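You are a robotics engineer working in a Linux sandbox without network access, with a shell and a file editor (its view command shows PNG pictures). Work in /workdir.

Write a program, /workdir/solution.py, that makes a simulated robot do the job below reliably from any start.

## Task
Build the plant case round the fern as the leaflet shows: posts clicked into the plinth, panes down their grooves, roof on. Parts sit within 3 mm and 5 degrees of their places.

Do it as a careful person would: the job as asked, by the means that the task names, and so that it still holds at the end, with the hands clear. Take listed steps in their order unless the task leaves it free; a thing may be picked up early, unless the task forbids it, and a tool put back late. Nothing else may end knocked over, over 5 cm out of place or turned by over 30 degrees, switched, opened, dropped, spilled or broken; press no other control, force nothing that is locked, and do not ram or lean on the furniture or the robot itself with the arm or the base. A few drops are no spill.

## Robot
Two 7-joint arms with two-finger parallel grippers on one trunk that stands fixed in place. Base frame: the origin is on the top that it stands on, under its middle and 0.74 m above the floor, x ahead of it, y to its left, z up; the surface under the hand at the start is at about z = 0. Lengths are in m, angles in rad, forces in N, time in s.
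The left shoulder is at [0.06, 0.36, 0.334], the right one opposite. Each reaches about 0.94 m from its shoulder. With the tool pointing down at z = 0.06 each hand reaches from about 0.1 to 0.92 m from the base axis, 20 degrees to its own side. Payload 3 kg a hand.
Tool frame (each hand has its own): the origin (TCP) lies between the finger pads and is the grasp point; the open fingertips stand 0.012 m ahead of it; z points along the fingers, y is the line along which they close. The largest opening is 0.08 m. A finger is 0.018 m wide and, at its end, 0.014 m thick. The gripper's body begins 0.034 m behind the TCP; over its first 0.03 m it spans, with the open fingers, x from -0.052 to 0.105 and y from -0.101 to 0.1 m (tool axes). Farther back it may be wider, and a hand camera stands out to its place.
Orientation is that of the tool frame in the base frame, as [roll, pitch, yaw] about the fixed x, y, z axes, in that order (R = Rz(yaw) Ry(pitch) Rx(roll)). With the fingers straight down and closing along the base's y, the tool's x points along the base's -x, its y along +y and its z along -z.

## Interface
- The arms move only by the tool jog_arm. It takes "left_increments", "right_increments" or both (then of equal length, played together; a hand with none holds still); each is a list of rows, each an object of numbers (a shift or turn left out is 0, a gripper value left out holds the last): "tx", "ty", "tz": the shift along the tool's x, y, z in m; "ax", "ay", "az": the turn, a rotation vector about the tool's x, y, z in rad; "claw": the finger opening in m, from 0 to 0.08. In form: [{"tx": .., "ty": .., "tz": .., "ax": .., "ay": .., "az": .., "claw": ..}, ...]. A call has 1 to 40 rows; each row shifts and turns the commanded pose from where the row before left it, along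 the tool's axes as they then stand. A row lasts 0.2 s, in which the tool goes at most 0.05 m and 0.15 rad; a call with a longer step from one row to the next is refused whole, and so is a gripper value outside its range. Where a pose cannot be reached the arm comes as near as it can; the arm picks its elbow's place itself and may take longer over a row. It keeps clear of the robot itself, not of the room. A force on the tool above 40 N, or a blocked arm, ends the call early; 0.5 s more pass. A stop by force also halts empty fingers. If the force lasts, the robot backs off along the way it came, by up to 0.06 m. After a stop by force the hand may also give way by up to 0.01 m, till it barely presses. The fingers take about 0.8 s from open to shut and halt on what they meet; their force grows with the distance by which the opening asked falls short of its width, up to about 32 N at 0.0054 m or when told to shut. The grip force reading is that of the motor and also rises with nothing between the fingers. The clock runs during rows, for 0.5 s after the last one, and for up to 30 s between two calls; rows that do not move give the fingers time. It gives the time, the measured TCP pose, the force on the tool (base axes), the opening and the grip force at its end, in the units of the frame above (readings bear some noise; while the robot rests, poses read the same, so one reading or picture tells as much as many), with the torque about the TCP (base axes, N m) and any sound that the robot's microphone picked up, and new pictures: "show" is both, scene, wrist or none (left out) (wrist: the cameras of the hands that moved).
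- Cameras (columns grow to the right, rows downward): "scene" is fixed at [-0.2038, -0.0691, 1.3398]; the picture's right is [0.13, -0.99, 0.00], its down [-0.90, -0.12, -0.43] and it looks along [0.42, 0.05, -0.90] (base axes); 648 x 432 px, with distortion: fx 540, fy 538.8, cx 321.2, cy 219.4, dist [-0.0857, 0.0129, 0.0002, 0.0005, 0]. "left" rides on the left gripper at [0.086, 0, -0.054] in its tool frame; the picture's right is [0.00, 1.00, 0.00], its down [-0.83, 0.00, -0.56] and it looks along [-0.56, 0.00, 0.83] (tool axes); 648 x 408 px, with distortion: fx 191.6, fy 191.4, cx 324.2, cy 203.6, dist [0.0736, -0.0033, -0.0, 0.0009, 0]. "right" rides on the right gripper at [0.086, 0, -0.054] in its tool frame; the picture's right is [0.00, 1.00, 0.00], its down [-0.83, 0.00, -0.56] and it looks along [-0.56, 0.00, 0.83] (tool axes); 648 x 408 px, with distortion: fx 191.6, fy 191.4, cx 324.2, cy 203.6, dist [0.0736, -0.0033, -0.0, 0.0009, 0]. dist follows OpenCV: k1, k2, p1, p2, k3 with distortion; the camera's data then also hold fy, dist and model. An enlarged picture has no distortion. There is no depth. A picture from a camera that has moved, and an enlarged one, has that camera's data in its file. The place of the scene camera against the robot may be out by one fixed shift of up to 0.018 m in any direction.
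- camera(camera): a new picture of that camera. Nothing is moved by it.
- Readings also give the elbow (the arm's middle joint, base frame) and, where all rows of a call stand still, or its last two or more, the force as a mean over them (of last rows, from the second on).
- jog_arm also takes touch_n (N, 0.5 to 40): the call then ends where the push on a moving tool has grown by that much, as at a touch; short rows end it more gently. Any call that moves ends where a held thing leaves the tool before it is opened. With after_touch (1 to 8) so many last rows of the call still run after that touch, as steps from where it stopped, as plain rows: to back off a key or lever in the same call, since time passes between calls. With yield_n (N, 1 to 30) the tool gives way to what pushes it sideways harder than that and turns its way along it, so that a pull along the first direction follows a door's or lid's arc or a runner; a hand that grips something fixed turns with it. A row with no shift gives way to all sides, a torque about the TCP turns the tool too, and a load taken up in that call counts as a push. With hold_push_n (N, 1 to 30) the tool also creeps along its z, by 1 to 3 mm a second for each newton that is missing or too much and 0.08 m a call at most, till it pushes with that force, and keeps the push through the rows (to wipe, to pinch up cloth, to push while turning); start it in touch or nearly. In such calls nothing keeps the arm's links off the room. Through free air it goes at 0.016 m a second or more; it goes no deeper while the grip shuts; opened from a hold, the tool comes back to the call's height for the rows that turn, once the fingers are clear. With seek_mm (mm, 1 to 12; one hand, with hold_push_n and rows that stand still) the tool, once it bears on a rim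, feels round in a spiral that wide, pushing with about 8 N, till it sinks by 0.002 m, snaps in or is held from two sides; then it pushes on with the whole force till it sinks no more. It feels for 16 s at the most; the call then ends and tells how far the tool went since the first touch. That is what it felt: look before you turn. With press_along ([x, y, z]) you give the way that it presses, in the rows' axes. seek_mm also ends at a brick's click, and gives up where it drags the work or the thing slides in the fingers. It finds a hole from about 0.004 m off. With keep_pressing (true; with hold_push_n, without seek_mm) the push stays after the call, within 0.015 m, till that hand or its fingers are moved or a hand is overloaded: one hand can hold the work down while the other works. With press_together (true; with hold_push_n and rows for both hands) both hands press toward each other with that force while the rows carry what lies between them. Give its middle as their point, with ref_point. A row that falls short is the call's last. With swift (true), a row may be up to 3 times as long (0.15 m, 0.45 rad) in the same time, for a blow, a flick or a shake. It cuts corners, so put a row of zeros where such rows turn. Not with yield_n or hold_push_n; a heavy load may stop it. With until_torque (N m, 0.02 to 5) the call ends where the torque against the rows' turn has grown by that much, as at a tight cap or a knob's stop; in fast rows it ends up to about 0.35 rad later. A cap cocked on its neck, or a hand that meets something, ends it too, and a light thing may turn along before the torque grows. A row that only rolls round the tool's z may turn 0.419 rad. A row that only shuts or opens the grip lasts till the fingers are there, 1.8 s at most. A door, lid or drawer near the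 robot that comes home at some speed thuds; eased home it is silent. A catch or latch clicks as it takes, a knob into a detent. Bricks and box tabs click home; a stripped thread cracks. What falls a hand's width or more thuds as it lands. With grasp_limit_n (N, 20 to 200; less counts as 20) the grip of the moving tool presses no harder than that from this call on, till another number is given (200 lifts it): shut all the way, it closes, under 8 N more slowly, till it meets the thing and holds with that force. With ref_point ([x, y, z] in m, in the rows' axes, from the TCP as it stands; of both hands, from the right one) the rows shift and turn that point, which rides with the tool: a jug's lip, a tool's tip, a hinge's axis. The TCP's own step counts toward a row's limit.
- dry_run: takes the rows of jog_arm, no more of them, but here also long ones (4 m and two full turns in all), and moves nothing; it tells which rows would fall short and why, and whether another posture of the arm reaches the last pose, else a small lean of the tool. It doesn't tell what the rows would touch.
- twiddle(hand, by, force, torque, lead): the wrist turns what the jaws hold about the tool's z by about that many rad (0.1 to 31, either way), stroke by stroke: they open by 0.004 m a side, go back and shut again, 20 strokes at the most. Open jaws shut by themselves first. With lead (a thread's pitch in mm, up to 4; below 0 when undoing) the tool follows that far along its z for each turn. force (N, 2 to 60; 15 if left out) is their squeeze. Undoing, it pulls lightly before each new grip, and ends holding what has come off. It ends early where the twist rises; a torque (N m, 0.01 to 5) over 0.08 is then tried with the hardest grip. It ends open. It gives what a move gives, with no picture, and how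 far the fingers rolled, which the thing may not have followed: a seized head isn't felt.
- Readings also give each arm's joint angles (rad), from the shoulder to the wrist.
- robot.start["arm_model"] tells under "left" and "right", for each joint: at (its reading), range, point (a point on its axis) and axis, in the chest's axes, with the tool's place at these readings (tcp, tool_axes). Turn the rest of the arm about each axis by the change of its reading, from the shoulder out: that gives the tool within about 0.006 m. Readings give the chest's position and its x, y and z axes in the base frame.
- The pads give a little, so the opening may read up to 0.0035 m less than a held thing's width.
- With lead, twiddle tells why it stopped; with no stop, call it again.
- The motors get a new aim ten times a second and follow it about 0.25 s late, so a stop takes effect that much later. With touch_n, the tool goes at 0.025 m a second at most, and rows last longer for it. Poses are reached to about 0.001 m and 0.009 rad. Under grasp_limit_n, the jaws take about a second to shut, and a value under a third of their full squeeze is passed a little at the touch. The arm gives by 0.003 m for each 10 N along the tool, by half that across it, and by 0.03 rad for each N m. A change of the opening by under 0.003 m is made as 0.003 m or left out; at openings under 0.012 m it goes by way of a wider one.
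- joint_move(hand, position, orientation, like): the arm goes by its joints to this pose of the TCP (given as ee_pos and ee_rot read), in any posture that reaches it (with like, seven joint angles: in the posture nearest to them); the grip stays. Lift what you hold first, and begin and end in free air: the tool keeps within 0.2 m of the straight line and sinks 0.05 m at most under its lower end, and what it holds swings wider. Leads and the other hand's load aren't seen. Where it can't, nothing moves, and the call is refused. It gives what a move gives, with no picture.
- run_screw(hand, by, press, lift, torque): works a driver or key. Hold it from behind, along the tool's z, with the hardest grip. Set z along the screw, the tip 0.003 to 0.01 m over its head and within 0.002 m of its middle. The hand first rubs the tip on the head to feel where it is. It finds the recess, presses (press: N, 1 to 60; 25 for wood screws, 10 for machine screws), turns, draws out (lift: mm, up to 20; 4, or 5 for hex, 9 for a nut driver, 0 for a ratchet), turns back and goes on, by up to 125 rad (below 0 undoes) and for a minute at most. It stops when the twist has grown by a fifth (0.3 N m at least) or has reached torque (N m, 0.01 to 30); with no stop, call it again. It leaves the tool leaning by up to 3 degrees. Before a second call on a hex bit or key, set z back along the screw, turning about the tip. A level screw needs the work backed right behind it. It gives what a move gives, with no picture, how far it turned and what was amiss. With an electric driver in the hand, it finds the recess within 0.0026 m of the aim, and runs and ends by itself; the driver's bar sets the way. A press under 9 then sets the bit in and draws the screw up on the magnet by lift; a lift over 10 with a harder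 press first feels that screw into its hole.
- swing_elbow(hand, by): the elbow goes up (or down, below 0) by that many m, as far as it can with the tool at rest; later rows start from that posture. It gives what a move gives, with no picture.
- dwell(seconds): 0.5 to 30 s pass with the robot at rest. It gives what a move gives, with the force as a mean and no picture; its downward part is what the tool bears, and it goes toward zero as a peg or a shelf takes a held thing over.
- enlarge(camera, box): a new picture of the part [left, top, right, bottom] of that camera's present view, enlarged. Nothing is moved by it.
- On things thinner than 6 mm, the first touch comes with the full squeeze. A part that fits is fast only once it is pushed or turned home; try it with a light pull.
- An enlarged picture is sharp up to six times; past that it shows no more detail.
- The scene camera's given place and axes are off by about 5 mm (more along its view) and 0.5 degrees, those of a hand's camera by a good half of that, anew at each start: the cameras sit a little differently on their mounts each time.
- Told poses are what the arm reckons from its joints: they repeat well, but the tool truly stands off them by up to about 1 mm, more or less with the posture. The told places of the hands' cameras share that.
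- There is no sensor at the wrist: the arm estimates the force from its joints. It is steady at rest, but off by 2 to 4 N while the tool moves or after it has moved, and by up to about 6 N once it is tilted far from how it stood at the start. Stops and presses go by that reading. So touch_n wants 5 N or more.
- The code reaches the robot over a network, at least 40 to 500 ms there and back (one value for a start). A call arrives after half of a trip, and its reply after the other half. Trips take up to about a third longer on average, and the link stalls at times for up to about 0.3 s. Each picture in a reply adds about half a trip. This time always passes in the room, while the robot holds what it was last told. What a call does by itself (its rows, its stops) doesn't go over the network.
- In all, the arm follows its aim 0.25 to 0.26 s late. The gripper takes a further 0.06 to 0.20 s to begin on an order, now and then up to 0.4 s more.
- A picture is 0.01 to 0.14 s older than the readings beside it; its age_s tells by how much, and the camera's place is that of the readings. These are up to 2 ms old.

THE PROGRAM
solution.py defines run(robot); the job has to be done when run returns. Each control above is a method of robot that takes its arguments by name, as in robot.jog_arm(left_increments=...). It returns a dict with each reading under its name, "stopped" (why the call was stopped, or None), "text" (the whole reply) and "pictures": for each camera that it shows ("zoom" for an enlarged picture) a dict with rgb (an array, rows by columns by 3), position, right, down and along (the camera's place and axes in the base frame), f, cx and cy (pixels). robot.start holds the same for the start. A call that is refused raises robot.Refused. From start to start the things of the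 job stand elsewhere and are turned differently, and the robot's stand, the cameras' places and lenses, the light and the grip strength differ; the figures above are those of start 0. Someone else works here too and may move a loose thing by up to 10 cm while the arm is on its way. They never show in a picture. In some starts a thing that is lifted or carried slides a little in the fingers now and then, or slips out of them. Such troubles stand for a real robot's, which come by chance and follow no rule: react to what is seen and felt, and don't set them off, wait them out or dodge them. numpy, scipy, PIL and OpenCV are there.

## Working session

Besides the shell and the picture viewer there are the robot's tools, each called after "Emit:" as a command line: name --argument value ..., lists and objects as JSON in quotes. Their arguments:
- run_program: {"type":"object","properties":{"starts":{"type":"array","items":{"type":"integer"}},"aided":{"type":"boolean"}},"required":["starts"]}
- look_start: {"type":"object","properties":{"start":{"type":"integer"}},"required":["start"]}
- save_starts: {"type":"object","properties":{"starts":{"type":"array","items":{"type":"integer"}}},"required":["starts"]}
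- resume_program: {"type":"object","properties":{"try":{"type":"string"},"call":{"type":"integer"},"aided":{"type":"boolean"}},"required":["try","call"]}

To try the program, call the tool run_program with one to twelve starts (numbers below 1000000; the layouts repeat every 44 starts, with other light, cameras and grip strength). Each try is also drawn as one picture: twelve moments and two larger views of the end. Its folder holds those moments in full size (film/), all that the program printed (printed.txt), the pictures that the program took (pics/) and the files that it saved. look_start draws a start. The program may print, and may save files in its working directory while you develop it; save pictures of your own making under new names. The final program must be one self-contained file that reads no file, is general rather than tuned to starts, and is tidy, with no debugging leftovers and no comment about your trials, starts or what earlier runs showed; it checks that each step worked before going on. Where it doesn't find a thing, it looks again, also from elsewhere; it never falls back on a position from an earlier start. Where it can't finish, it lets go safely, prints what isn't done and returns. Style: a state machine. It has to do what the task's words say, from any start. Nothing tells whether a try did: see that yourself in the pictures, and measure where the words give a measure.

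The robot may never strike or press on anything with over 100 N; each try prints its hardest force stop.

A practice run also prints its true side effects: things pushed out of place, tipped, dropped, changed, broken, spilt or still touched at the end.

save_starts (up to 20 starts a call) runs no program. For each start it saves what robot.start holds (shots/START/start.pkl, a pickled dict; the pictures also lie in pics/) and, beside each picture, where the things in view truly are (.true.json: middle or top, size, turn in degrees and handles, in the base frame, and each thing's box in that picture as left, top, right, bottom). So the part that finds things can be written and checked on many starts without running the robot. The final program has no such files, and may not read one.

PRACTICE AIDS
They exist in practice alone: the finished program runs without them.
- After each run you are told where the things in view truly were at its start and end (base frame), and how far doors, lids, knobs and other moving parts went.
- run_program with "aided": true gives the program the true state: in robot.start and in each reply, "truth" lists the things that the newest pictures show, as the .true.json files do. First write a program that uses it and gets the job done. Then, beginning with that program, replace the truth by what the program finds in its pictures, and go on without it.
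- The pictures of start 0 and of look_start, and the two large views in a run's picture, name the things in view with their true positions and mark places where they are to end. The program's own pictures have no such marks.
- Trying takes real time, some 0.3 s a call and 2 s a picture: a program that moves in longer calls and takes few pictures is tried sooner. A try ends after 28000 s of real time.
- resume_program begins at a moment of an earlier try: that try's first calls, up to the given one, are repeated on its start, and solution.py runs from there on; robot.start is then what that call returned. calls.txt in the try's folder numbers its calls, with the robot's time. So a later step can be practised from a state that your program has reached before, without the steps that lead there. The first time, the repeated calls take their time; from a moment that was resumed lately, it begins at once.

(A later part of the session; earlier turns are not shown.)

Emit:
run_program --starts '[3009,3013,3016,3018,3019,3020]' --aided true

```text
start 3009: the program ran to its end; ended at 437 s after 191 calls; force stops 0; side effects: pc pane0 is still touched; picture: runs/044_start3009/film.png
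truly, at the start (base frame, m): slate plinth middle [0.278, 0.028, 0.015], turned -128.0 degrees; potted button fern middle [0.187, -0.2, 0.06], turned 68.0 degrees; long pane middle [0.438, -0.275, 0.075], turned -90.0 degrees; short pane middle [0.273, -0.275, 0.075], turned -90.0 degrees; short pane middle [0.328, -0.275, 0.075], turned -90.0 degrees; long pane middle [0.383, -0.275, 0.075], turned -90.0 degrees; hipped roof middle [0.343, 0.386, 0.047], turned -11.0 degrees; corner post middle [0.214, 0.449, 0.087], turned -91.0 degrees; corner post middle [0.212, 0.379, 0.087], turned -91.0 degrees; corner post middle [0.21, 0.309, 0.087], turned -91.0 degrees; corner post middle [0.209, 0.239, 0.087], turned -91.0 degrees; case leaflet middle [0.595, 0.023, 0.133], turned -91.0 degrees; potted snake plant middle [0.603, 0.585, 0.289], turned 90.0 degrees; left case parts board middle [0.316, 0.341, 0.014], turned -91.0 degrees; yellow cloth middle [0.398, 0.648, 0.025], its own corners [[0.466, 0.712, 0.001], [0.411, 0.628, 0.001], [0.316, 0.516, 0.001], [0.359, 0.741, 0.004]], 25% lying open; right case parts board middle [0.32, -0.275, 0.019], turned -90.0 degrees
truly, at the end (base frame, m): slate plinth middle [0.278, 0.028, 0.015], turned -128.0 degrees; potted button fern middle [0.187, -0.2, 0.06], turned 68.0 degrees; long pane middle [0.23, 0.063, 0.266], turned -128.0 degrees; short pane middle [0.273, -0.275, 0.075], turned -90.0 degrees; short pane middle [0.328, -0.275, 0.075], turned -90.0 degrees; long pane middle [0.383, -0.275, 0.075], turned -90.0 degrees; hipped roof middle [0.343, 0.386, 0.047], turned -11.0 degrees; corner post middle [0.214, 0.449, 0.087], turned -91.0 degrees; corner post middle [0.212, 0.379, 0.087], turned -91.0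 degrees; corner post middle [0.21, 0.309, 0.087], turned -91.0 degrees; corner post middle [0.209, 0.239, 0.087], turned -91.0 degrees; left case parts board middle [0.316, 0.341, 0.014], turned -91.0 degrees; case leaflet middle [0.595, 0.023, 0.133], turned -91.0 degrees
{'kind': 'long pane', 'nth': 0, 'frac': 0.4187546417188379}
dropped by the test
the long pane lay too tight for a grip
the long pane lay too tight for a grip
the long pane did not come up
held well after 2
t 436.5 calls 191 cpu 111 MB 870

start 3013: the program ran to its end; ended at 361 s after 173 calls; force stops 0; side effects: none; picture: runs/044_start3013/film.png
truly, at the start (base frame, m): slate plinth middle [0.382, 0.017, 0.015], turned -36.0 degrees; long pane middle [0.488, -0.275, 0.075], turned -90.0 degrees; short pane middle [0.323, -0.275, 0.075], turned -90.0 degrees; short pane middle [0.378, -0.275, 0.075], turned -90.0 degrees; long pane middle [0.433, -0.275, 0.075], turned -90.0 degrees; hipped roof middle [0.409, 0.266, 0.047], turned 81.0 degrees; corner post middle [0.243, 0.441, 0.087], turned -87.0 degrees; corner post middle [0.246, 0.371, 0.087], turned -87.0 degrees; corner post middle [0.25, 0.302, 0.087], turned -87.0 degrees; corner post middle [0.253, 0.232, 0.087], turned -87.0 degrees; case leaflet middle [0.647, 0.031, 0.133], turned -89.0 degrees; left case parts board middle [0.353, 0.341, 0.014], turned -87.0 degrees; right case parts board middle [0.37, -0.275, 0.019], turned -90.0 degrees; potted snake plant middle [0.653, 0.585, 0.289], turned 90.0 degrees
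truly, at the end (base frame, m): slate plinth middle [0.382, 0.017, 0.015], turned -36.0 degrees; potted button fern middle [0.121, -0.125, 0.051], turned -82.0 degrees; long pane middle [0.488, -0.275, 0.075], turned -90.0 degrees; short pane middle [0.232, -0.333, 0.011], turned -85.0 degrees; short pane middle [0.378, -0.275, 0.075], turned -90.0 degrees; long pane middle [0.433, -0.275, 0.075], turned -90.0 degrees; hipped roof middle [0.409, 0.266, 0.047], turned 81.0 degrees; corner post middle [0.243, 0.441, 0.087], turned -87.0 degrees; corner post middle [0.246, 0.371, 0.087], turned -87.0 degrees; corner post middle [0.25, 0.302, 0.087], turned -87.0 degrees; corner post middle [0.253, 0.232, 0.087], turned -87.0 degrees; right case parts board middle [0.37, -0.275, 0.019], turned -90.0 degrees
{'kind': 'short pane', 'nth': 0, 'frac': 0.24251590633319836}
dropped by the test
no arm can take the short pane
no arm can take the short pane
no arm can take the short pane
no arm can take the short pane
no arm can take the short pane
no arm can take the short pane
not done: short pane, short pane, fern, post, post, post, post, long pane, long pane, roof
t 361.3 calls 173 cpu 138 MB 582

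start 3016: the program ran to its end; ended at 353 s after 161 calls; force stops 0; side effects: none; picture: runs/044_start3016/film.png
truly, at the start (base frame, m): slate plinth middle [0.367, -0.039, 0.015], turned -86.0 degrees; potted button fern middle [0.066, -0.172, 0.051], turned -71.0 degrees; long pane middle [0.439, -0.325, 0.075], turned -90.0 degrees; short pane middle [0.274, -0.325, 0.075], turned -90.0 degrees; short pane middle [0.329, -0.325, 0.075], turned -90.0 degrees; long pane middle [0.384, -0.325, 0.075], turned -90.0 degrees; hipped roof middle [0.424, 0.323, 0.047], turned 146.0 degrees; corner post middle [0.215, 0.39, 0.087], turned -90.0 degrees; corner post middle [0.215, 0.32, 0.087], turned -90.0 degrees; corner post middle [0.215, 0.25, 0.087], turned -90.0 degrees; corner post middle [0.215, 0.18, 0.087], turned -90.0 degrees; potted snake plant middle [0.602, 0.535, 0.289], turned 90.0 degrees; case leaflet middle [0.59, -0.02, 0.133], turned -90.0 degrees; right case parts board middle [0.32, -0.325, 0.019], turned -90.0 degrees; left case parts board middle [0.32, 0.285, 0.014], turned -90.0 degrees; yellow cloth middle [0.397, 0.598, 0.025], its own corners [[0.465, 0.663, 0.001], [0.411, 0.578, 0.001], [0.316, 0.466, 0.001], [0.359, 0.691, 0.004]], 25% lying open
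truly, at the end (base frame, m): slate plinth middle [0.367, -0.039, 0.015], turned -86.0 degrees; potted button fern middle [0.066, -0.172, 0.051], turned -71.0 degrees; long pane middle [0.439, -0.325, 0.075], turned -90.0 degrees; short pane middle [0.133, 0.048, 0.003], turned 109.0 degrees; short pane middle [0.329, -0.325, 0.075], turned -90.0 degrees; long pane middle [0.384, -0.325, 0.075], turned -90.0 degrees; hipped roof middle [0.424, 0.323, 0.047], turned 146.0 degrees; corner post middle [0.215, 0.39, 0.087], turned -90.0 degrees; corner post middle [0.215, 0.32, 0.087], turned -90.0 degrees; corner post middle [0.215, 0.25, 0.087], turned -90.0 degrees; corner post middle [0.215, 0.18, 0.087], turned -90.0 degrees; right case parts board middle [0.32, -0.325, 0.019], turned -90.0 degrees; case leaflet middle [0.59, -0.02, 0.133], turned -90.0 degrees
{'kind': 'short pane', 'nth': 0, 'frac': 0.3969650357540507}
dropped by the test
no arm can take the short pane
no arm can take the short pane
no arm can take the short pane
no arm can take the short pane
no arm can take the short pane
no arm can take the short pane
not done: short pane, short pane, fern, post, post, post, post, long pane, long pane, roof
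t 353.0 calls 161 cpu 139 MB 582

start 3018: the program ran to its end; ended at 326 s after 138 calls; force stops 0; side effects: pc pane1 is still touched; picture: runs/044_start3018/film.png
truly, at the start (base frame, m): slate plinth middle [0.317, 0.107, 0.015], turned 20.0 degrees; potted button fern middle [0.233, -0.209, 0.06], turned 89.0 degrees; long pane middle [0.488, -0.225, 0.075], turned -90.0 degrees; short pane middle [0.323, -0.225, 0.075], turned -90.0 degrees; short pane middle [0.378, -0.225, 0.075], turned -90.0 degrees; long pane middle [0.433, -0.225, 0.075], turned -90.0 degrees; hipped roof middle [0.506, 0.388, 0.047], turned -4.0 degrees; corner post middle [0.265, 0.49, 0.087], turned -90.0 degrees; corner post middle [0.265, 0.42, 0.087], turned -90.0 degrees; corner post middle [0.265, 0.35, 0.087], turned -90.0 degrees; corner post middle [0.265, 0.28, 0.087], turned -90.0 degrees; case leaflet middle [0.64, 0.08, 0.133], turned -90.0 degrees; left case parts board middle [0.37, 0.385, 0.014], turned -90.0 degrees; potted snake plant middle [0.653, 0.635, 0.289], turned 90.0 degrees; right case parts board middle [0.37, -0.225, 0.019], turned -90.0 degrees; yellow cloth middle [0.448, 0.698, 0.025], its own corners [[0.516, 0.762, 0.001], [0.461, 0.678, 0.001], [0.366, 0.566, 0.001], [0.409, 0.791, 0.004]], 25% lying open
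truly, at the end (base frame, m): slate plinth middle [0.317, 0.107, 0.015], turned 20.0 degrees; potted button fern middle [0.222, -0.21, 0.06], turned 91.0 degrees; long pane middle [0.488, -0.225, 0.075], turned -90.0 degrees; short pane middle [0.392, 0.135, 0.267], turned -70.0 degrees; short pane middle [0.378, -0.225, 0.075], turned -90.0 degrees; long pane middle [0.433, -0.225, 0.075], turned -90.0 degrees; hipped roof middle [0.506, 0.388, 0.047], turned -4.0 degrees; corner post middle [0.265, 0.49, 0.087], turned -90.0 degrees; corner post middle [0.265, 0.42, 0.087], turned -90.0 degrees; corner post middle [0.265, 0.35, 0.087], turned -90.0 degrees; corner post middle [0.265, 0.28, 0.087], turned -90.0 degrees; case leaflet middle [0.64, 0.08, 0.133], turned -90.0 degrees; left case parts board middle [0.37, 0.385, 0.014], turned -90.0 degrees
{'kind': 'short pane', 'nth': 0, 'frac': 0.3049534024784687}
dropped by the test
the short pane lay too tight for a grip
held well after 2
t 324.1 calls 138 cpu 65 MB 690

start 3019: the program ran to its end; ended at 470 s after 207 calls; force stops 0; side effects: none; picture: runs/044_start3019/film.png
truly, at the start (base frame, m): slate plinth middle [0.299, 0.029, 0.015], turned -58.0 degrees; potted button fern middle [0.247, -0.223, 0.06], turned 146.0 degrees; long pane middle [0.489, -0.275, 0.075], turned -90.0 degrees; short pane middle [0.324, -0.275, 0.075], turned -90.0 degrees; short pane middle [0.379, -0.275, 0.075], turned -90.0 degrees; long pane middle [0.434, -0.275, 0.075], turned -90.0 degrees; hipped roof middle [0.47, 0.366, 0.047], turned -17.0 degrees; corner post middle [0.253, 0.448, 0.087], turned -95.0 degrees; corner post middle [0.247, 0.378, 0.087], turned -95.0 degrees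; corner post middle [0.242, 0.309, 0.087], turned -95.0 degrees; corner post middle [0.236, 0.239, 0.087], turned -95.0 degrees; case leaflet middle [0.64, 0.03, 0.133], turned -90.0 degrees; left case parts board middle [0.349, 0.335, 0.014], turned -95.0 degrees; right case parts board middle [0.37, -0.275, 0.019], turned -90.0 degrees; potted snake plant middle [0.652, 0.585, 0.289], turned 90.0 degrees
truly, at the end (base frame, m): slate plinth middle [0.299, 0.029, 0.015], turned -58.0 degrees; potted button fern middle [0.248, -0.217, 0.06], turned 147.0 degrees; long pane middle [0.489, -0.275, 0.075], turned -90.0 degrees; short pane middle [0.311, -0.157, 0.018], turned -112.0 degrees; short pane middle [0.379, -0.275, 0.075], turned -90.0 degrees; long pane middle [0.434, -0.275, 0.075], turned -90.0 degrees; hipped roof middle [0.47, 0.366, 0.047], turned -17.0 degrees; corner post middle [0.253, 0.448, 0.087], turned -95.0 degrees; corner post middle [0.247, 0.378, 0.087], turned -95.0 degrees; corner post middle [0.242, 0.309, 0.087], turned -95.0 degrees; corner post middle [0.236, 0.239, 0.087], turned -95.0 degrees; right case parts board middle [0.37, -0.275, 0.019], turned -90.0 degrees
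truly, parts that move: brown carton right top flap turns from 90 (shut) to 0 (open) degrees: -0 at the start, -0 to -0 on the way, -0 at the end
{'kind': 'short pane', 'nth': 0, 'frac': 0.8164081314997068}
dropped by the test
the hand met something at the short pane
the short pane did not come up
no short pane is to be seen
the short pane is not where it was seen
no short pane is to be seen
no short pane is to be seen
not done: short pane, short pane, fern, post, post, post, post, long pane, long pane, roof
t 469.8 calls 207 cpu 140 MB 581

start 3020: the program ran to its end; ended at 405 s after 166 calls; force stops 0; side effects: pc pane0 is still touched; picture: runs/044_start3020/film.png
truly, at the start (base frame, m): slate plinth middle [0.381, 0.049, 0.015], turned -168.0 degrees; potted button fern middle [0.276, -0.168, 0.06], turned 72.0 degrees; long pane middle [0.488, -0.275, 0.075], turned -90.0 degrees; short pane middle [0.323, -0.275, 0.075], turned -90.0 degrees; short pane middle [0.378, -0.275, 0.075], turned -90.0 degrees; long pane middle [0.433, -0.275, 0.075], turned -90.0 degrees; hipped roof middle [0.428, 0.259, 0.047], turned 180.0 degrees; corner post middle [0.265, 0.44, 0.087], turned -90.0 degrees; corner post middle [0.265, 0.37, 0.087], turned -90.0 degrees; corner post middle [0.265, 0.3, 0.087], turned -90.0 degrees; corner post middle [0.265, 0.23, 0.087], turned -90.0 degrees; case leaflet middle [0.645, 0.02, 0.133], turned -90.0 degrees; potted snake plant middle [0.653, 0.585, 0.289], turned 90.0 degrees; left case parts board middle [0.37, 0.335, 0.014], turned -90.0 degrees; right case parts board middle [0.37, -0.275, 0.019], turned -90.0 degrees; yellow cloth middle [0.448, 0.648, 0.025], its own corners [[0.516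, 0.712, 0.001], [0.461, 0.628, 0.001], [0.366, 0.516, 0.001], [0.409, 0.741, 0.004]], 25% lying open
truly, at the end (base frame, m): slate plinth middle [0.381, 0.05, 0.015], turned -168.0 degrees; potted button fern middle [0.245, -0.191, 0.06], turned 76.0 degrees; long pane middle [0.392, -0.01, 0.269], turned -168.0 degrees; short pane middle [0.298, -0.294, 0.074], turned -86.0 degrees; short pane middle [0.353, -0.291, 0.074], turned -86.0 degrees; long pane middle [0.408, -0.287, 0.074], turned -86.0 degrees; hipped roof middle [0.428, 0.259, 0.047], turned 180.0 degrees; corner post middle [0.265, 0.44, 0.087], turned -90.0 degrees; corner post middle [0.265, 0.37, 0.087], turned -90.0 degrees; corner post middle [0.265, 0.3, 0.087], turned -90.0 degrees; corner post middle [0.265, 0.23, 0.087], turned -90.0 degrees; case leaflet middle [0.645, 0.02, 0.133], turned -90.0 degrees; right case parts board middle [0.346, -0.292, 0.019], turned -86.0 degrees
{'kind': 'long pane', 'nth': 0, 'frac': 0.37591552703346554}
dropped by the test
the long pane lay too tight for a grip
the long pane lay too tight for a grip
held well after 2
t 403.4 calls 166 cpu 88 MB 897
```

```bash
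cd /workdir; cat tools/lg.py | head -30; for s in 3013 3016; do echo == $s; grep -n -A1 "found.*short pane" runs/044_start$s/log.txt | grep -v "^--" | cut -c1-170 | sed -n 13,40p; done
```

```text
#!/usr/bin/env python3
# lg.py RUN [from] [to] [-a]: condensed log (notes only unless -a); -f shows survey finds; -c shows case truth
import sys,re
a=[x for x in sys.argv[1:] if x[0]!='-']; run=a[0]; lo=int(a[1]) if len(a)>1 else 0; hi=int(a[2]) if len(a)>2 else 10**9
n=0; skip=False
for l in open('/workdir/runs/%s/log.txt'%run):
    m=re.match(r'(\d+) ',l)
    if m: n=int(m.group(1))
    if not lo<=n<=hi: continue
    if not l.startswith('    truth'): skip='# found' in l and '-f' not in sys.argv
    if skip or 'truth slate' in l and '-c' not in sys.argv: continue
    if m and '-a' not in sys.argv and not re.search('HEARD|stopped|REFUSED|left the',l): continue
    l=re.sub(r'\s+',' ',l).replace('[ ','[').replace(' ]',']').replace('the force on the tool changed by as much as was asked','touch')
    if '-c' not in sys.argv: l=re.sub(r'<case \[[^]]*\] rot \[[^]]*\] (sup [^>]*)>',r'<case \1>',l)
    print(('' if m else '%d'%n)+l[:230])
== 3013
96:  # found 0.7110 <short pane [ 324.7 -273.9    8.9] rot [-0.61 -0.01 89.93] sup 0.50/0>
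97-    truth short pane [0.323, -0.275, 0.075] yaw -90.0 tilt 1 mine-true [ 1.   1.1 -0.6] yaw 89.9 tilt 0.6
98:  # found 0.6223 <short pane [ 434.7 -293.6    8.5] rot [-0.34 -0.15 90.15] sup 0.41/0>
99-    truth short pane [0.378, -0.275, 0.075] yaw -90.0 tilt 1 mine-true [ 56.3 -18.8  -1. ] yaw 90.1 tilt 0.4
100:  # found 0.5892 <short pane [ 489.2 -294.1    8.6] rot [-0.25 -0.1  90.72] sup 0.37/0>
101-    truth short pane [0.378, -0.275, 0.075] yaw -90.0 tilt 1 mine-true [110.9 -19.2  -0.9] yaw 90.7 tilt 0.3
102:  # found 0.5839 <short pane [ 380.3 -274.2    8.2] rot [-0.61 -0.05 89.57] sup 0.42/0>
103-    truth short pane [0.378, -0.275, 0.075] yaw -90.0 tilt 1 mine-true [ 1.6  0.7 -1.3] yaw 89.6 tilt 0.6
104:  # found 0.5483 <short pane [ 489.9 -254.2    8.8] rot [-0.43  0.03 89.25] sup 0.36/0>
105-    truth short pane [0.378, -0.275, 0.075] yaw -90.0 tilt 1 mine-true [111.4  20.8  -0.7] yaw 89.3 tilt 0.4
106:  # found 0.5428 <short pane [233.8 415.1   9.2] rot [ 0.69  0.05 94.61] sup 0.27/0>
107-    truth short pane [0.323, -0.275, 0.075] yaw -90.0 tilt 1 mine-true [-88.5 690.2  -0.3] yaw 94.6 tilt 0.7
178:  # found 0.6620 <short pane [ 381.1 -274.     8.2] rot [-0.93 -0.07 90.25] sup 0.45/0>
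179-    truth short pane [0.378, -0.275, 0.075] yaw -90.0 tilt 1 mine-true [ 2.   0.9 -1.3] yaw 90.2 tilt 0.9
180:  # found 0.6198 <short pane [ 434.6 -294.3    8.7] rot [-0.29  0.11 90.15] sup 0.40/0>
181-    truth short pane [0.378, -0.275, 0.075] yaw -90.0 tilt 1 mine-true [ 56.2 -19.2  -0.8] yaw 90.1 tilt 0.3
182:  # found 0.6150 <short pane [249.8 407.4   9.6] rot [-0.41  0.1  93.59] sup 0.36/0>
183-    truth short pane [0.378, -0.275, 0.075] yaw -90.0 tilt 1 mine-true [-128.7  682.4    0. ] yaw 93.6 tilt 0.4
184:  # found 0.6115 <short pane [ 490.  -294.1    8.4] rot [-0.6   0.01 90.13] sup 0.41/0>
185-    truth short pane [0.378, -0.275, 0.075] yaw -90.0 tilt 1 mine-true [111.3 -19.1  -1.1] yaw 90.1 tilt 0.6
186:  # found 0.5602 <short pane [ 491.1 -254.2    7.8] rot [-0.86  0.04 90.03] sup 0.38/0>
187-    truth short pane [0.378, -0.275, 0.075] yaw -90.0 tilt 1 mine-true [112.1  20.9  -1.7] yaw 90.0 tilt 0.9
188:  # found 0.4850 <short pane [ 434.2 -257.1    9. ] rot [-0.37  0.09 91.02] sup 0.35/0>
189-    truth short pane [0.378, -0.275, 0.075] yaw -90.0 tilt 1 mine-true [55.8 18.  -0.5] yaw 91.0 tilt 0.4
194:  # found 0.6150 <short pane [249.8 407.4   9.6] rot [-0.41  0.1  93.59] sup 0.36/0>
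195-    truth short pane [0.378, -0.275, 0.075] yaw -90.0 tilt 1 mine-true [-128.7  682.4    0. ] yaw 93.6 tilt 0.4
196:  # found 0.4679 <short pane [238.9 346.6   8.5] rot [ 0.01 -0.17 93.1 ] sup 0.25/0>
197-    truth short pane [0.378, -0.275, 0.075] yaw -90.0 tilt 1 mine-true [-139.1  621.4   -1. ] yaw 93.1 tilt 0.2
== 3016
108:  # found 0.8033 <short pane [ 328.3 -323.     8.9] rot [-0.74 -0.04 90.08] sup 0.53/0>
109-    truth short pane [0.329, -0.325, 0.075] yaw -90.0 tilt 1 mine-true [-1.6  2.  -0.6] yaw 90.1 tilt 0.7
110:  # found 0.7739 <short pane [ 272.7 -323.3    9.1] rot [-0.4  -0.02 90.25] sup 0.63/0>
111-    truth short pane [0.274, -0.325, 0.075] yaw -90.0 tilt 1 mine-true [-1.8  1.6 -0.4] yaw 90.2 tilt 0.4
112:  # found 0.6887 <short pane [ 437.6 -342.8    8.7] rot [-0.4  -0.19 90.45] sup 0.46/0>
113-    truth short pane [0.329, -0.325, 0.075] yaw -90.0 tilt 1 mine-true [108.1 -18.   -0.8] yaw 90.5 tilt 0.4
114:  # found 0.6298 <short pane [ 377.9 -302.5    8.9] rot [ 0.04  0.07 83.44] sup 0.28/0>
115-    truth short pane [0.329, -0.325, 0.075] yaw -90.0 tilt 1 mine-true [48.9 22.6 -0.6] yaw 83.4 tilt 0.1
116:  # found 0.6161 <short pane [ 438.1 -302.9    8.7] rot [-0.51  0.06 89.86] sup 0.47/0>
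117-    truth short pane [0.329, -0.325, 0.075] yaw -90.0 tilt 1 mine-true [108.5  22.2  -0.8] yaw 89.9 tilt 0.5
118:  # found 0.6159 <short pane [ 383.  -343.3    8.7] rot [-0.49 -0.09 90.47] sup 0.39/0>
119-    truth short pane [0.329, -0.325, 0.075] yaw -90.0 tilt 1 mine-true [ 53.4 -18.4  -0.8] yaw 90.5 tilt 0.5
195:  # found 0.7857 <short pane [ 328.2 -322.1    9.1] rot [-0.78 -0.3  90.05] sup 0.45/0>
196-    truth short pane [0.329, -0.325, 0.075] yaw -90.0 tilt 1 mine-true [-1.7  2.5 -0.4] yaw 90.0 tilt 0.8
197:  # found 0.6692 <short pane [ 377.2 -301.8    8.2] rot [-0.65 -0.27 82.55] sup 0.31/0>
198-    truth short pane [0.329, -0.325, 0.075] yaw -90.0 tilt 1 mine-true [47.4 23.  -1.3] yaw 82.5 tilt 0.7
199:  # found 0.6328 <short pane [ 383.3 -342.9    8.9] rot [-0.65 -0.38 90.11] sup 0.36/0>
200-    truth short pane [0.329, -0.325, 0.075] yaw -90.0 tilt 1 mine-true [ 53.6 -18.3  -0.6] yaw 90.1 tilt 0.7
201:  # found 0.6025 <short pane [ 438.2 -343.1    8.7] rot [-0.65 -0.18 90.4 ] sup 0.40/0>
202-    truth short pane [0.329, -0.325, 0.075] yaw -90.0 tilt 1 mine-true [108.4 -18.3  -0.8] yaw 90.4 tilt 0.7
203:  # found 0.5940 <short pane [ 429.8 -302.4    9.9] rot [-0.21 -0.11 79.86] sup 0.32/0>
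204-    truth short pane [0.329, -0.325, 0.075] yaw -90.0 tilt 1 mine-true [100.5  22.5   0.4] yaw 79.9 tilt 0.2
205:  # found 0.4217 <short pane [215.3 356.1   9.1] rot [-0.13  0.04 87.42] sup 0.21/0>
206-    truth short pane [0.133, 0.048, 0.003] yaw 109.0 tilt 89 mine-true [ 82.1 308.1  71.6] yaw 87.4 tilt 0.1
209:  # found 0.4565 <short pane [ 429.6 -302.2    9.7] rot [-0.22 -0.08 79.65] sup 0.31/0>
210-    truth short pane [0.329, -0.325, 0.075] yaw -90.0 tilt 1 mine-true [100.3  22.7   0.2] yaw 79.7 tilt 0.2
211:  # found 0.4217 <short pane [215.3 356.1   9.1] rot [-0.13  0.04 87.42] sup 0.21/0>
212-    truth short pane [0.133, 0.048, 0.003] yaw 109.0 tilt 89 mine-true [ 82.1 308.1  71.6] yaw 87.4 tilt 0.1
```

```bash
cd /workdir && awk '/dropped by the test/{f=1} f' runs/044_start3020/log.txt | grep -v "found\|truth\| survey " | cut -c1-230 | head -70
```

```text
!! dropped by the test
47 recover jog right t 95.4 [0.5075, -0.0955, 0.2265] [-3.138, -0.014, -0.899] F [1.2, -0.3, -0.5] o 0.0239 {'e': '0.0 0.0 -0.1'}  
48 recover jog right t 100.7 [0.5078, -0.0943, 0.3407] [-3.138, -0.013, -0.899] F [0.5, -1.0, -0.5] o 0.0239 {'touch_n': 12, 'e': '0.3 1.2 0.6'}  
  # case <case [380.1  49.9   0.3] rot [-0.01  0.02 11.84] sup 0.39/40> 0.7880
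  # case <case [380.   49.9   0.1] rot [-0.01  0.02 11.81] sup 0.39/40> 0.7870
68 push jog right t 145.9 [0.2389, -0.1915, 0.3364] [3.138, -0.786, 3.141] F [1.2, 1.7, 0.4] o 0.0 {'e': '0.3 -0.1 -0.0'}  
69 push joi right t 148.6 [0.4573, -0.0657, 0.1177] [-3.138, 0.0, 3.139] F [1.0, -1.2, -0.2] o 0.0 {'e': '-0.1 -0.2 0.1'}  
70 push joi right t 149.7 [0.4501, -0.0694, 0.0953] [-3.138, 0.0, 3.141] F [-0.3, -0.6, 0.1] o 0.0 {'e': '-0.1 0.7 -0.4'}  
71 push jog right t 153.3 [0.4507, -0.0696, 0.025] [-3.138, 0.0, 3.141] F [0.1, -0.6, 1.2] o 0.0 {'touch_n': 8, 'e': '0.5 0.5 -0.7'}  
72 push jog right t 155.4 [0.4509, -0.0695, 0.0224] [-3.138, 0.0, 3.141] F [0.1, -0.5, 0.4] o 0.0 {'touch_n': 5, 'e': '0.7 0.6 12.7'} stopped in row 7 (right hand): the force on the tool changed by as much as was asked 
73 push jog right t 157.7 [0.4237, -0.0814, 0.0233] [-3.138, 0.009, -3.14] F [-0.2, -0.3, 1.0] o 0.0 {'touch_n': 15, 'e': '75.9 25.9 0.9'} stopped in row 8 (right hand): the force on the tool changed by as much as was asked 
74 push jog right t 158.9 [0.4227, -0.0811, 0.0428] [-3.14, 0.009, -3.14] F [0.3, 0.1, -2.3] o 0.0 {'e': '-1.0 0.3 -0.5'}  
!! the long pane lay too tight for a grip
75 recover jog right t 171.5 [0.4239, -0.0821, 0.3405] [-3.14, 0.009, 3.141] F [0.3, 0.0, -2.2] o 0.0 {'touch_n': 12, 'e': '0.2 -0.7 0.0'}  
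  # case <case [380.1  50.3   0.2] rot [-0.01  0.03 11.69] sup 0.42/49> 0.8085
  # case <case [380.   50.3   0.2] rot [-0.01  0.03 11.69] sup 0.42/49> 0.8095
95 push jog right t 222.1 [0.2866, -0.1998, 0.3387] [-3.14, -0.784, 3.138] F [1.8, 0.2, -0.2] o 0.0 {'e': '0.2 0.2 0.2'}  
96 push joi right t 225.0 [0.4763, -0.0617, 0.0956] [3.14, 0.002, -2.618] F [0.1, -1.7, 0.3] o 0.0 {'e': '0.3 0.6 -0.2'}  
97 push jog right t 228.6 [0.4759, -0.0621, 0.0252] [3.14, 0.002, -2.62] F [0.0, -0.2, -0.3] o 0.0 {'touch_n': 8, 'e': '-0.1 0.2 -0.6'}  
98 push jog right t 230.3 [0.4758, -0.062, 0.0223] [3.14, 0.002, -2.62] F [0.4, 0.3, 0.3] o 0.0 {'touch_n': 5, 'e': '-0.2 0.3 12.5'} stopped in row 5 (right hand): the force on the tool changed by as much as was asked 
99 push jog right t 233.9 [0.4208, -0.082, 0.0228] [-3.138, 0.009, -2.616] F [0.5, -0.2, -1.5] o 0.0 {'touch_n': 15, 'e': '9.7 3.9 0.5'} stopped in row 14 (right hand): the force on the tool changed by as much as was asked 
100 push jog right t 235.1 [0.4216, -0.0825, 0.0429] [-3.14, 0.009, -2.618] F [0.0, -0.3, -2.4] o 0.0 {'e': '0.8 -0.5 0.1'}  
!! the long pane lay too tight for a grip
101 recover jog right t 247.7 [0.4218, -0.0829, 0.3402] [-3.138, 0.011, -2.618] F [0.4, -0.7, -1.1] o 0.0 {'touch_n': 12, 'e': '1.0 -0.9 0.3'}  
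  # case <case [378.8  50.3   0.3] rot [-0.01  0.04 11.77] sup 0.39/52> 0.8134
  # case <case [378.8  50.4   0.3] rot [-0.01  0.04 11.8 ] sup 0.39/52> 0.8134
  # plan long pane left 6.3232 [ 26.2  15.  124. ] rot [90.  0.  0.]
121 approach jog left t 295.6 [0.3926, 0.3599, 0.7925] [3.14, 0.642, 3.138] F [-0.7, -0.1, 0.5] o 0.0245 {'e': '0.2 -0.3 -0.1'}  
122 approach joi right t 297.8 [0.4153, -0.2238, 0.5357] [3.009, -0.073, -3.095] F [0.6, -1.2, -0.3] o 0.0 {'e': '-0.1 0.8 -0.6'}  
123 approach joi right t 300.1 [0.3934, -0.3593, 0.7925] [3.14, 0.642, -3.141] F [0.3, -1.4, -0.8] o 0.0 {'e': '1.1 0.4 -0.2'}  
124 approach joi left t 302.7 [0.6082, 0.1457, 0.4773] [2.993, 0.309, 2.644] F [-0.9, 0.2, -0.4] o 0.0245 {'e': '-0.5 0.9 -0.1'}  
125 approach joi left t 304.8 [0.4595, -0.0545, 0.0915] [-3.117, 0.044, 2.124] F [0.2, 0.2, 0.4] o 0.0245 {'e': '0.0 0.7 0.0'}  
126 sight jog left t 308.5 [0.4163, -0.0798, 0.1125] [-3.117, 0.044, 2.124] F [-0.3, 0.2, -0.3] o 0.0245 {'touch_n': 12, 'e': '-0.5 0.6 -0.2'}  
127 sight enlarge {'camera': 'left', 'box': [180, 98, 461, 275]} 
128 sight jog left t 310.0 [0.4599, -0.0555, 0.0911] [-3.115, 0.044, 2.124] F [1.0, -0.3, 0.8] o 0.0245 {'e': '0.4 -0.3 -0.4'}  
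129 sight enlarge {'camera': 'left', 'box': [80, 96, 388, 290]} 
  # sight <long pane [ 367.7 -146.2   10.9] rot [ 91.18   2.78 121.36] sup 0.45/0>
130 sight jog left t 312.2 [0.4592, -0.0549, 0.0922] [-3.126, 0.047, 2.115] F [0.7, 0.8, 0.2] o 0.0245 {'touch_n': 10, 'e': '-0.1 0.0 0.2'}  
131 take jog left t 315.6 [0.4602, -0.0584, 0.026] [-3.126, 0.047, 2.115] F [0.8, 1.1, 0.1] o 0.0245 {'touch_n': 8, 'e': '0.4 -0.0 -0.1'}  
132 take jog left t 318.3 [0.4602, -0.0591, 0.021] [-3.124, 0.047, 2.115] F [0.7, 1.4, -0.1] o 0.0245 {'touch_n': 5, 'e': '0.3 0.1 10.9'} stopped in row 10 (left hand): the force on the tool changed by as much as was asked 
133 take jog left t 319.5 [0.4602, -0.0591, 0.0211] [-3.124, 0.047, 2.115] F [0.7, 1.2, -1.0] o 0.013 {'e': '0.4 -0.5 0.1'}  
134 take jog left t 321.0 [0.4598, -0.0581, 0.0705] [-3.126, 0.045, 2.115] F [-0.1, 0.8, -2.3] o 0.0127 {'e': '-0.0 0.5 -0.5'}  
135 present jog left t 335.8 [0.4592, -0.0584, 0.4206] [-3.126, 0.047, 2.117] F [0.2, 0.5, -1.7] o 0.0127 {'touch_n': 12, 'e': '-0.6 0.2 0.1'}  
  # meeting 2.0841 [ 0.  0. 18.] rot [0. 0. 0.]
136 present joi left t 341.7 [0.3578, 0.0994, 0.4014] [-2.532, 0.0, 2.986] F [-0.3, 0.9, -1.5] o 0.0127 {'e': '-0.2 0.0 0.2'}  
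137 present jog right t 343.8 [0.3923, -0.3594, 0.7935] [3.14, 0.642, -3.141] F [1.2, -1.1, -0.5] o 0.04 {'e': '-0.0 0.3 0.8'}  
138 present joi right t 346.7 [0.3497, -0.1184, 0.3995] [2.178, 0.004, 2.983] F [1.9, -2.6, 1.0] o 0.04 {'e': '0.2 -0.5 -0.5'}  
139 inspect camera {'camera': 'right'} 
  # spotted [2. 0. 0.] rot [ 0. -9.  0.]
140 inspect enlarge {'camera': 'right', 'box': [268, 64, 648, 302]} 
  # across <long pane held [ -26.6 -124.2   12.1] rot [-90.12 -10.93  -0.39] sup 0.61/0> [ 2.9 -0.5  2.1] rot [ -0.12 -10.93  -0.39]
141 inspect jog right t 353.0 [0.3611, -0.0543, 0.4918] [2.187, 0.148, 3.098] F [0.8, -2.8, -0.7] o 0.04 {'touch_n': 8, 'e': '0.1 0.3 -0.2'}  
142 inspect enlarge {'camera': 'right', 'box': [142, 67, 514, 301]} 
  # across <long pane held [ -26.  -124.8   12.4] rot [-90.28 -10.76  -0.29] sup 0.65/0> [ 3.3 -1.   2. ] rot [ -0.28 -10.76  -0.29]
143 inspect jog right t 354.7 [0.3604, -0.0556, 0.4919] [2.185, 0.148, 3.098] F [1.1, -1.8, -0.4] o 0.04 {'touch_n': 8, 'e': '0.1 -0.3 -0.0'}  
144 take_over jog right t 358.2 [0.3691, 0.0016, 0.452] [2.185, 0.148, 3.098] F [0.9, -2.9, -0.2] o 0.04 {'touch_n': 6, 'e': '0.2 -0.1 -0.1'}  
145 take_over jog right t 359.6 [0.3691, 0.0015, 0.4519] [2.183, 0.146, 3.098] F [1.1, -3.1, -0.1] o 0.004 {'e': '0.2 -0.2 -0.2'}  
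146 take_over jog left t 360.7 [0.3581, 0.0992, 0.4011] [-2.532, 0.0, 2.985] F [-0.4, 0.9, -1.1] o 0.0239 {'e': '0.1 -0.2 -0.1'}  
147 take_over jog left t 364.2 [0.3645, 0.139, 0.4587] [-2.532, 0.0, 2.985] F [0.3, 0.4, -1.0] o 0.0239 {'touch_n': 10, 'e': '0.1 -0.1 0.2'}  
148 take_over joi left t 366.5 [0.3927, 0.3609, 0.7925] [-3.138, 0.642, -3.14] F [-0.9, -0.9, 0.3] o 0.0239 {'e': '0.3 0.7 -0.1'}  
  # meeting 2.7643 [-20.   0. 107.] rot [180.   0. 180.]
149 present joi right t 371.8 [0.36, -0.0799, 0.4659] [-2.67, 1.37, -1.113] F [2.4, -2.8, -0.4] o 0.004 {'e': '-0.2 -0.4 -0.4'}  
150 present jog left t 373.1 [0.3928, 0.3605, 0.7923] [-3.138, 0.642, 3.142] F [-0.7, -0.9, 0.3] o 0.0397 {'e': '0.4 0.3 -0.3'}  
151 present joi left t 375.2 [0.456, 0.1651, 0.58] [-2.264, -0.337, -2.971] F [-0.6, 1.2, 0.8] o 0.0397 {'e': '0.5 -0.3 -0.0'}  
152 present joi left t 377.4 [0.4736, 0.0757, 0.4484] [-0.476, -1.368, 2.035] F [-0.3, 2.9, 1.1] o 0.0397 {'e': '0.2 -0.5 0.1'}  
153 inspect camera {'camera': 'left'} 
  # spotted [-2.  0.  0.] rot [0. 0. 0.]
154 inspect enlarge {'camera': 'left', 'box': [224, 52, 648, 318]} 
  # across <long pane held [ -2.7   0.8 -18.1] rot [ 0.1  -0.16 -0.09] sup 0.58/0> [-2.7  0.8 -0.1] rot [ 0.1  -0.16 -0.09]
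155 inspect jog left t 383.6 [0.3609, 0.0805, 0.4604] [-0.488, -1.37, 2.046] F [-0.3, 3.3, -0.1] o 0.0397 {'touch_n': 8, 'e': '0.3 -0.1 0.2'}  
```

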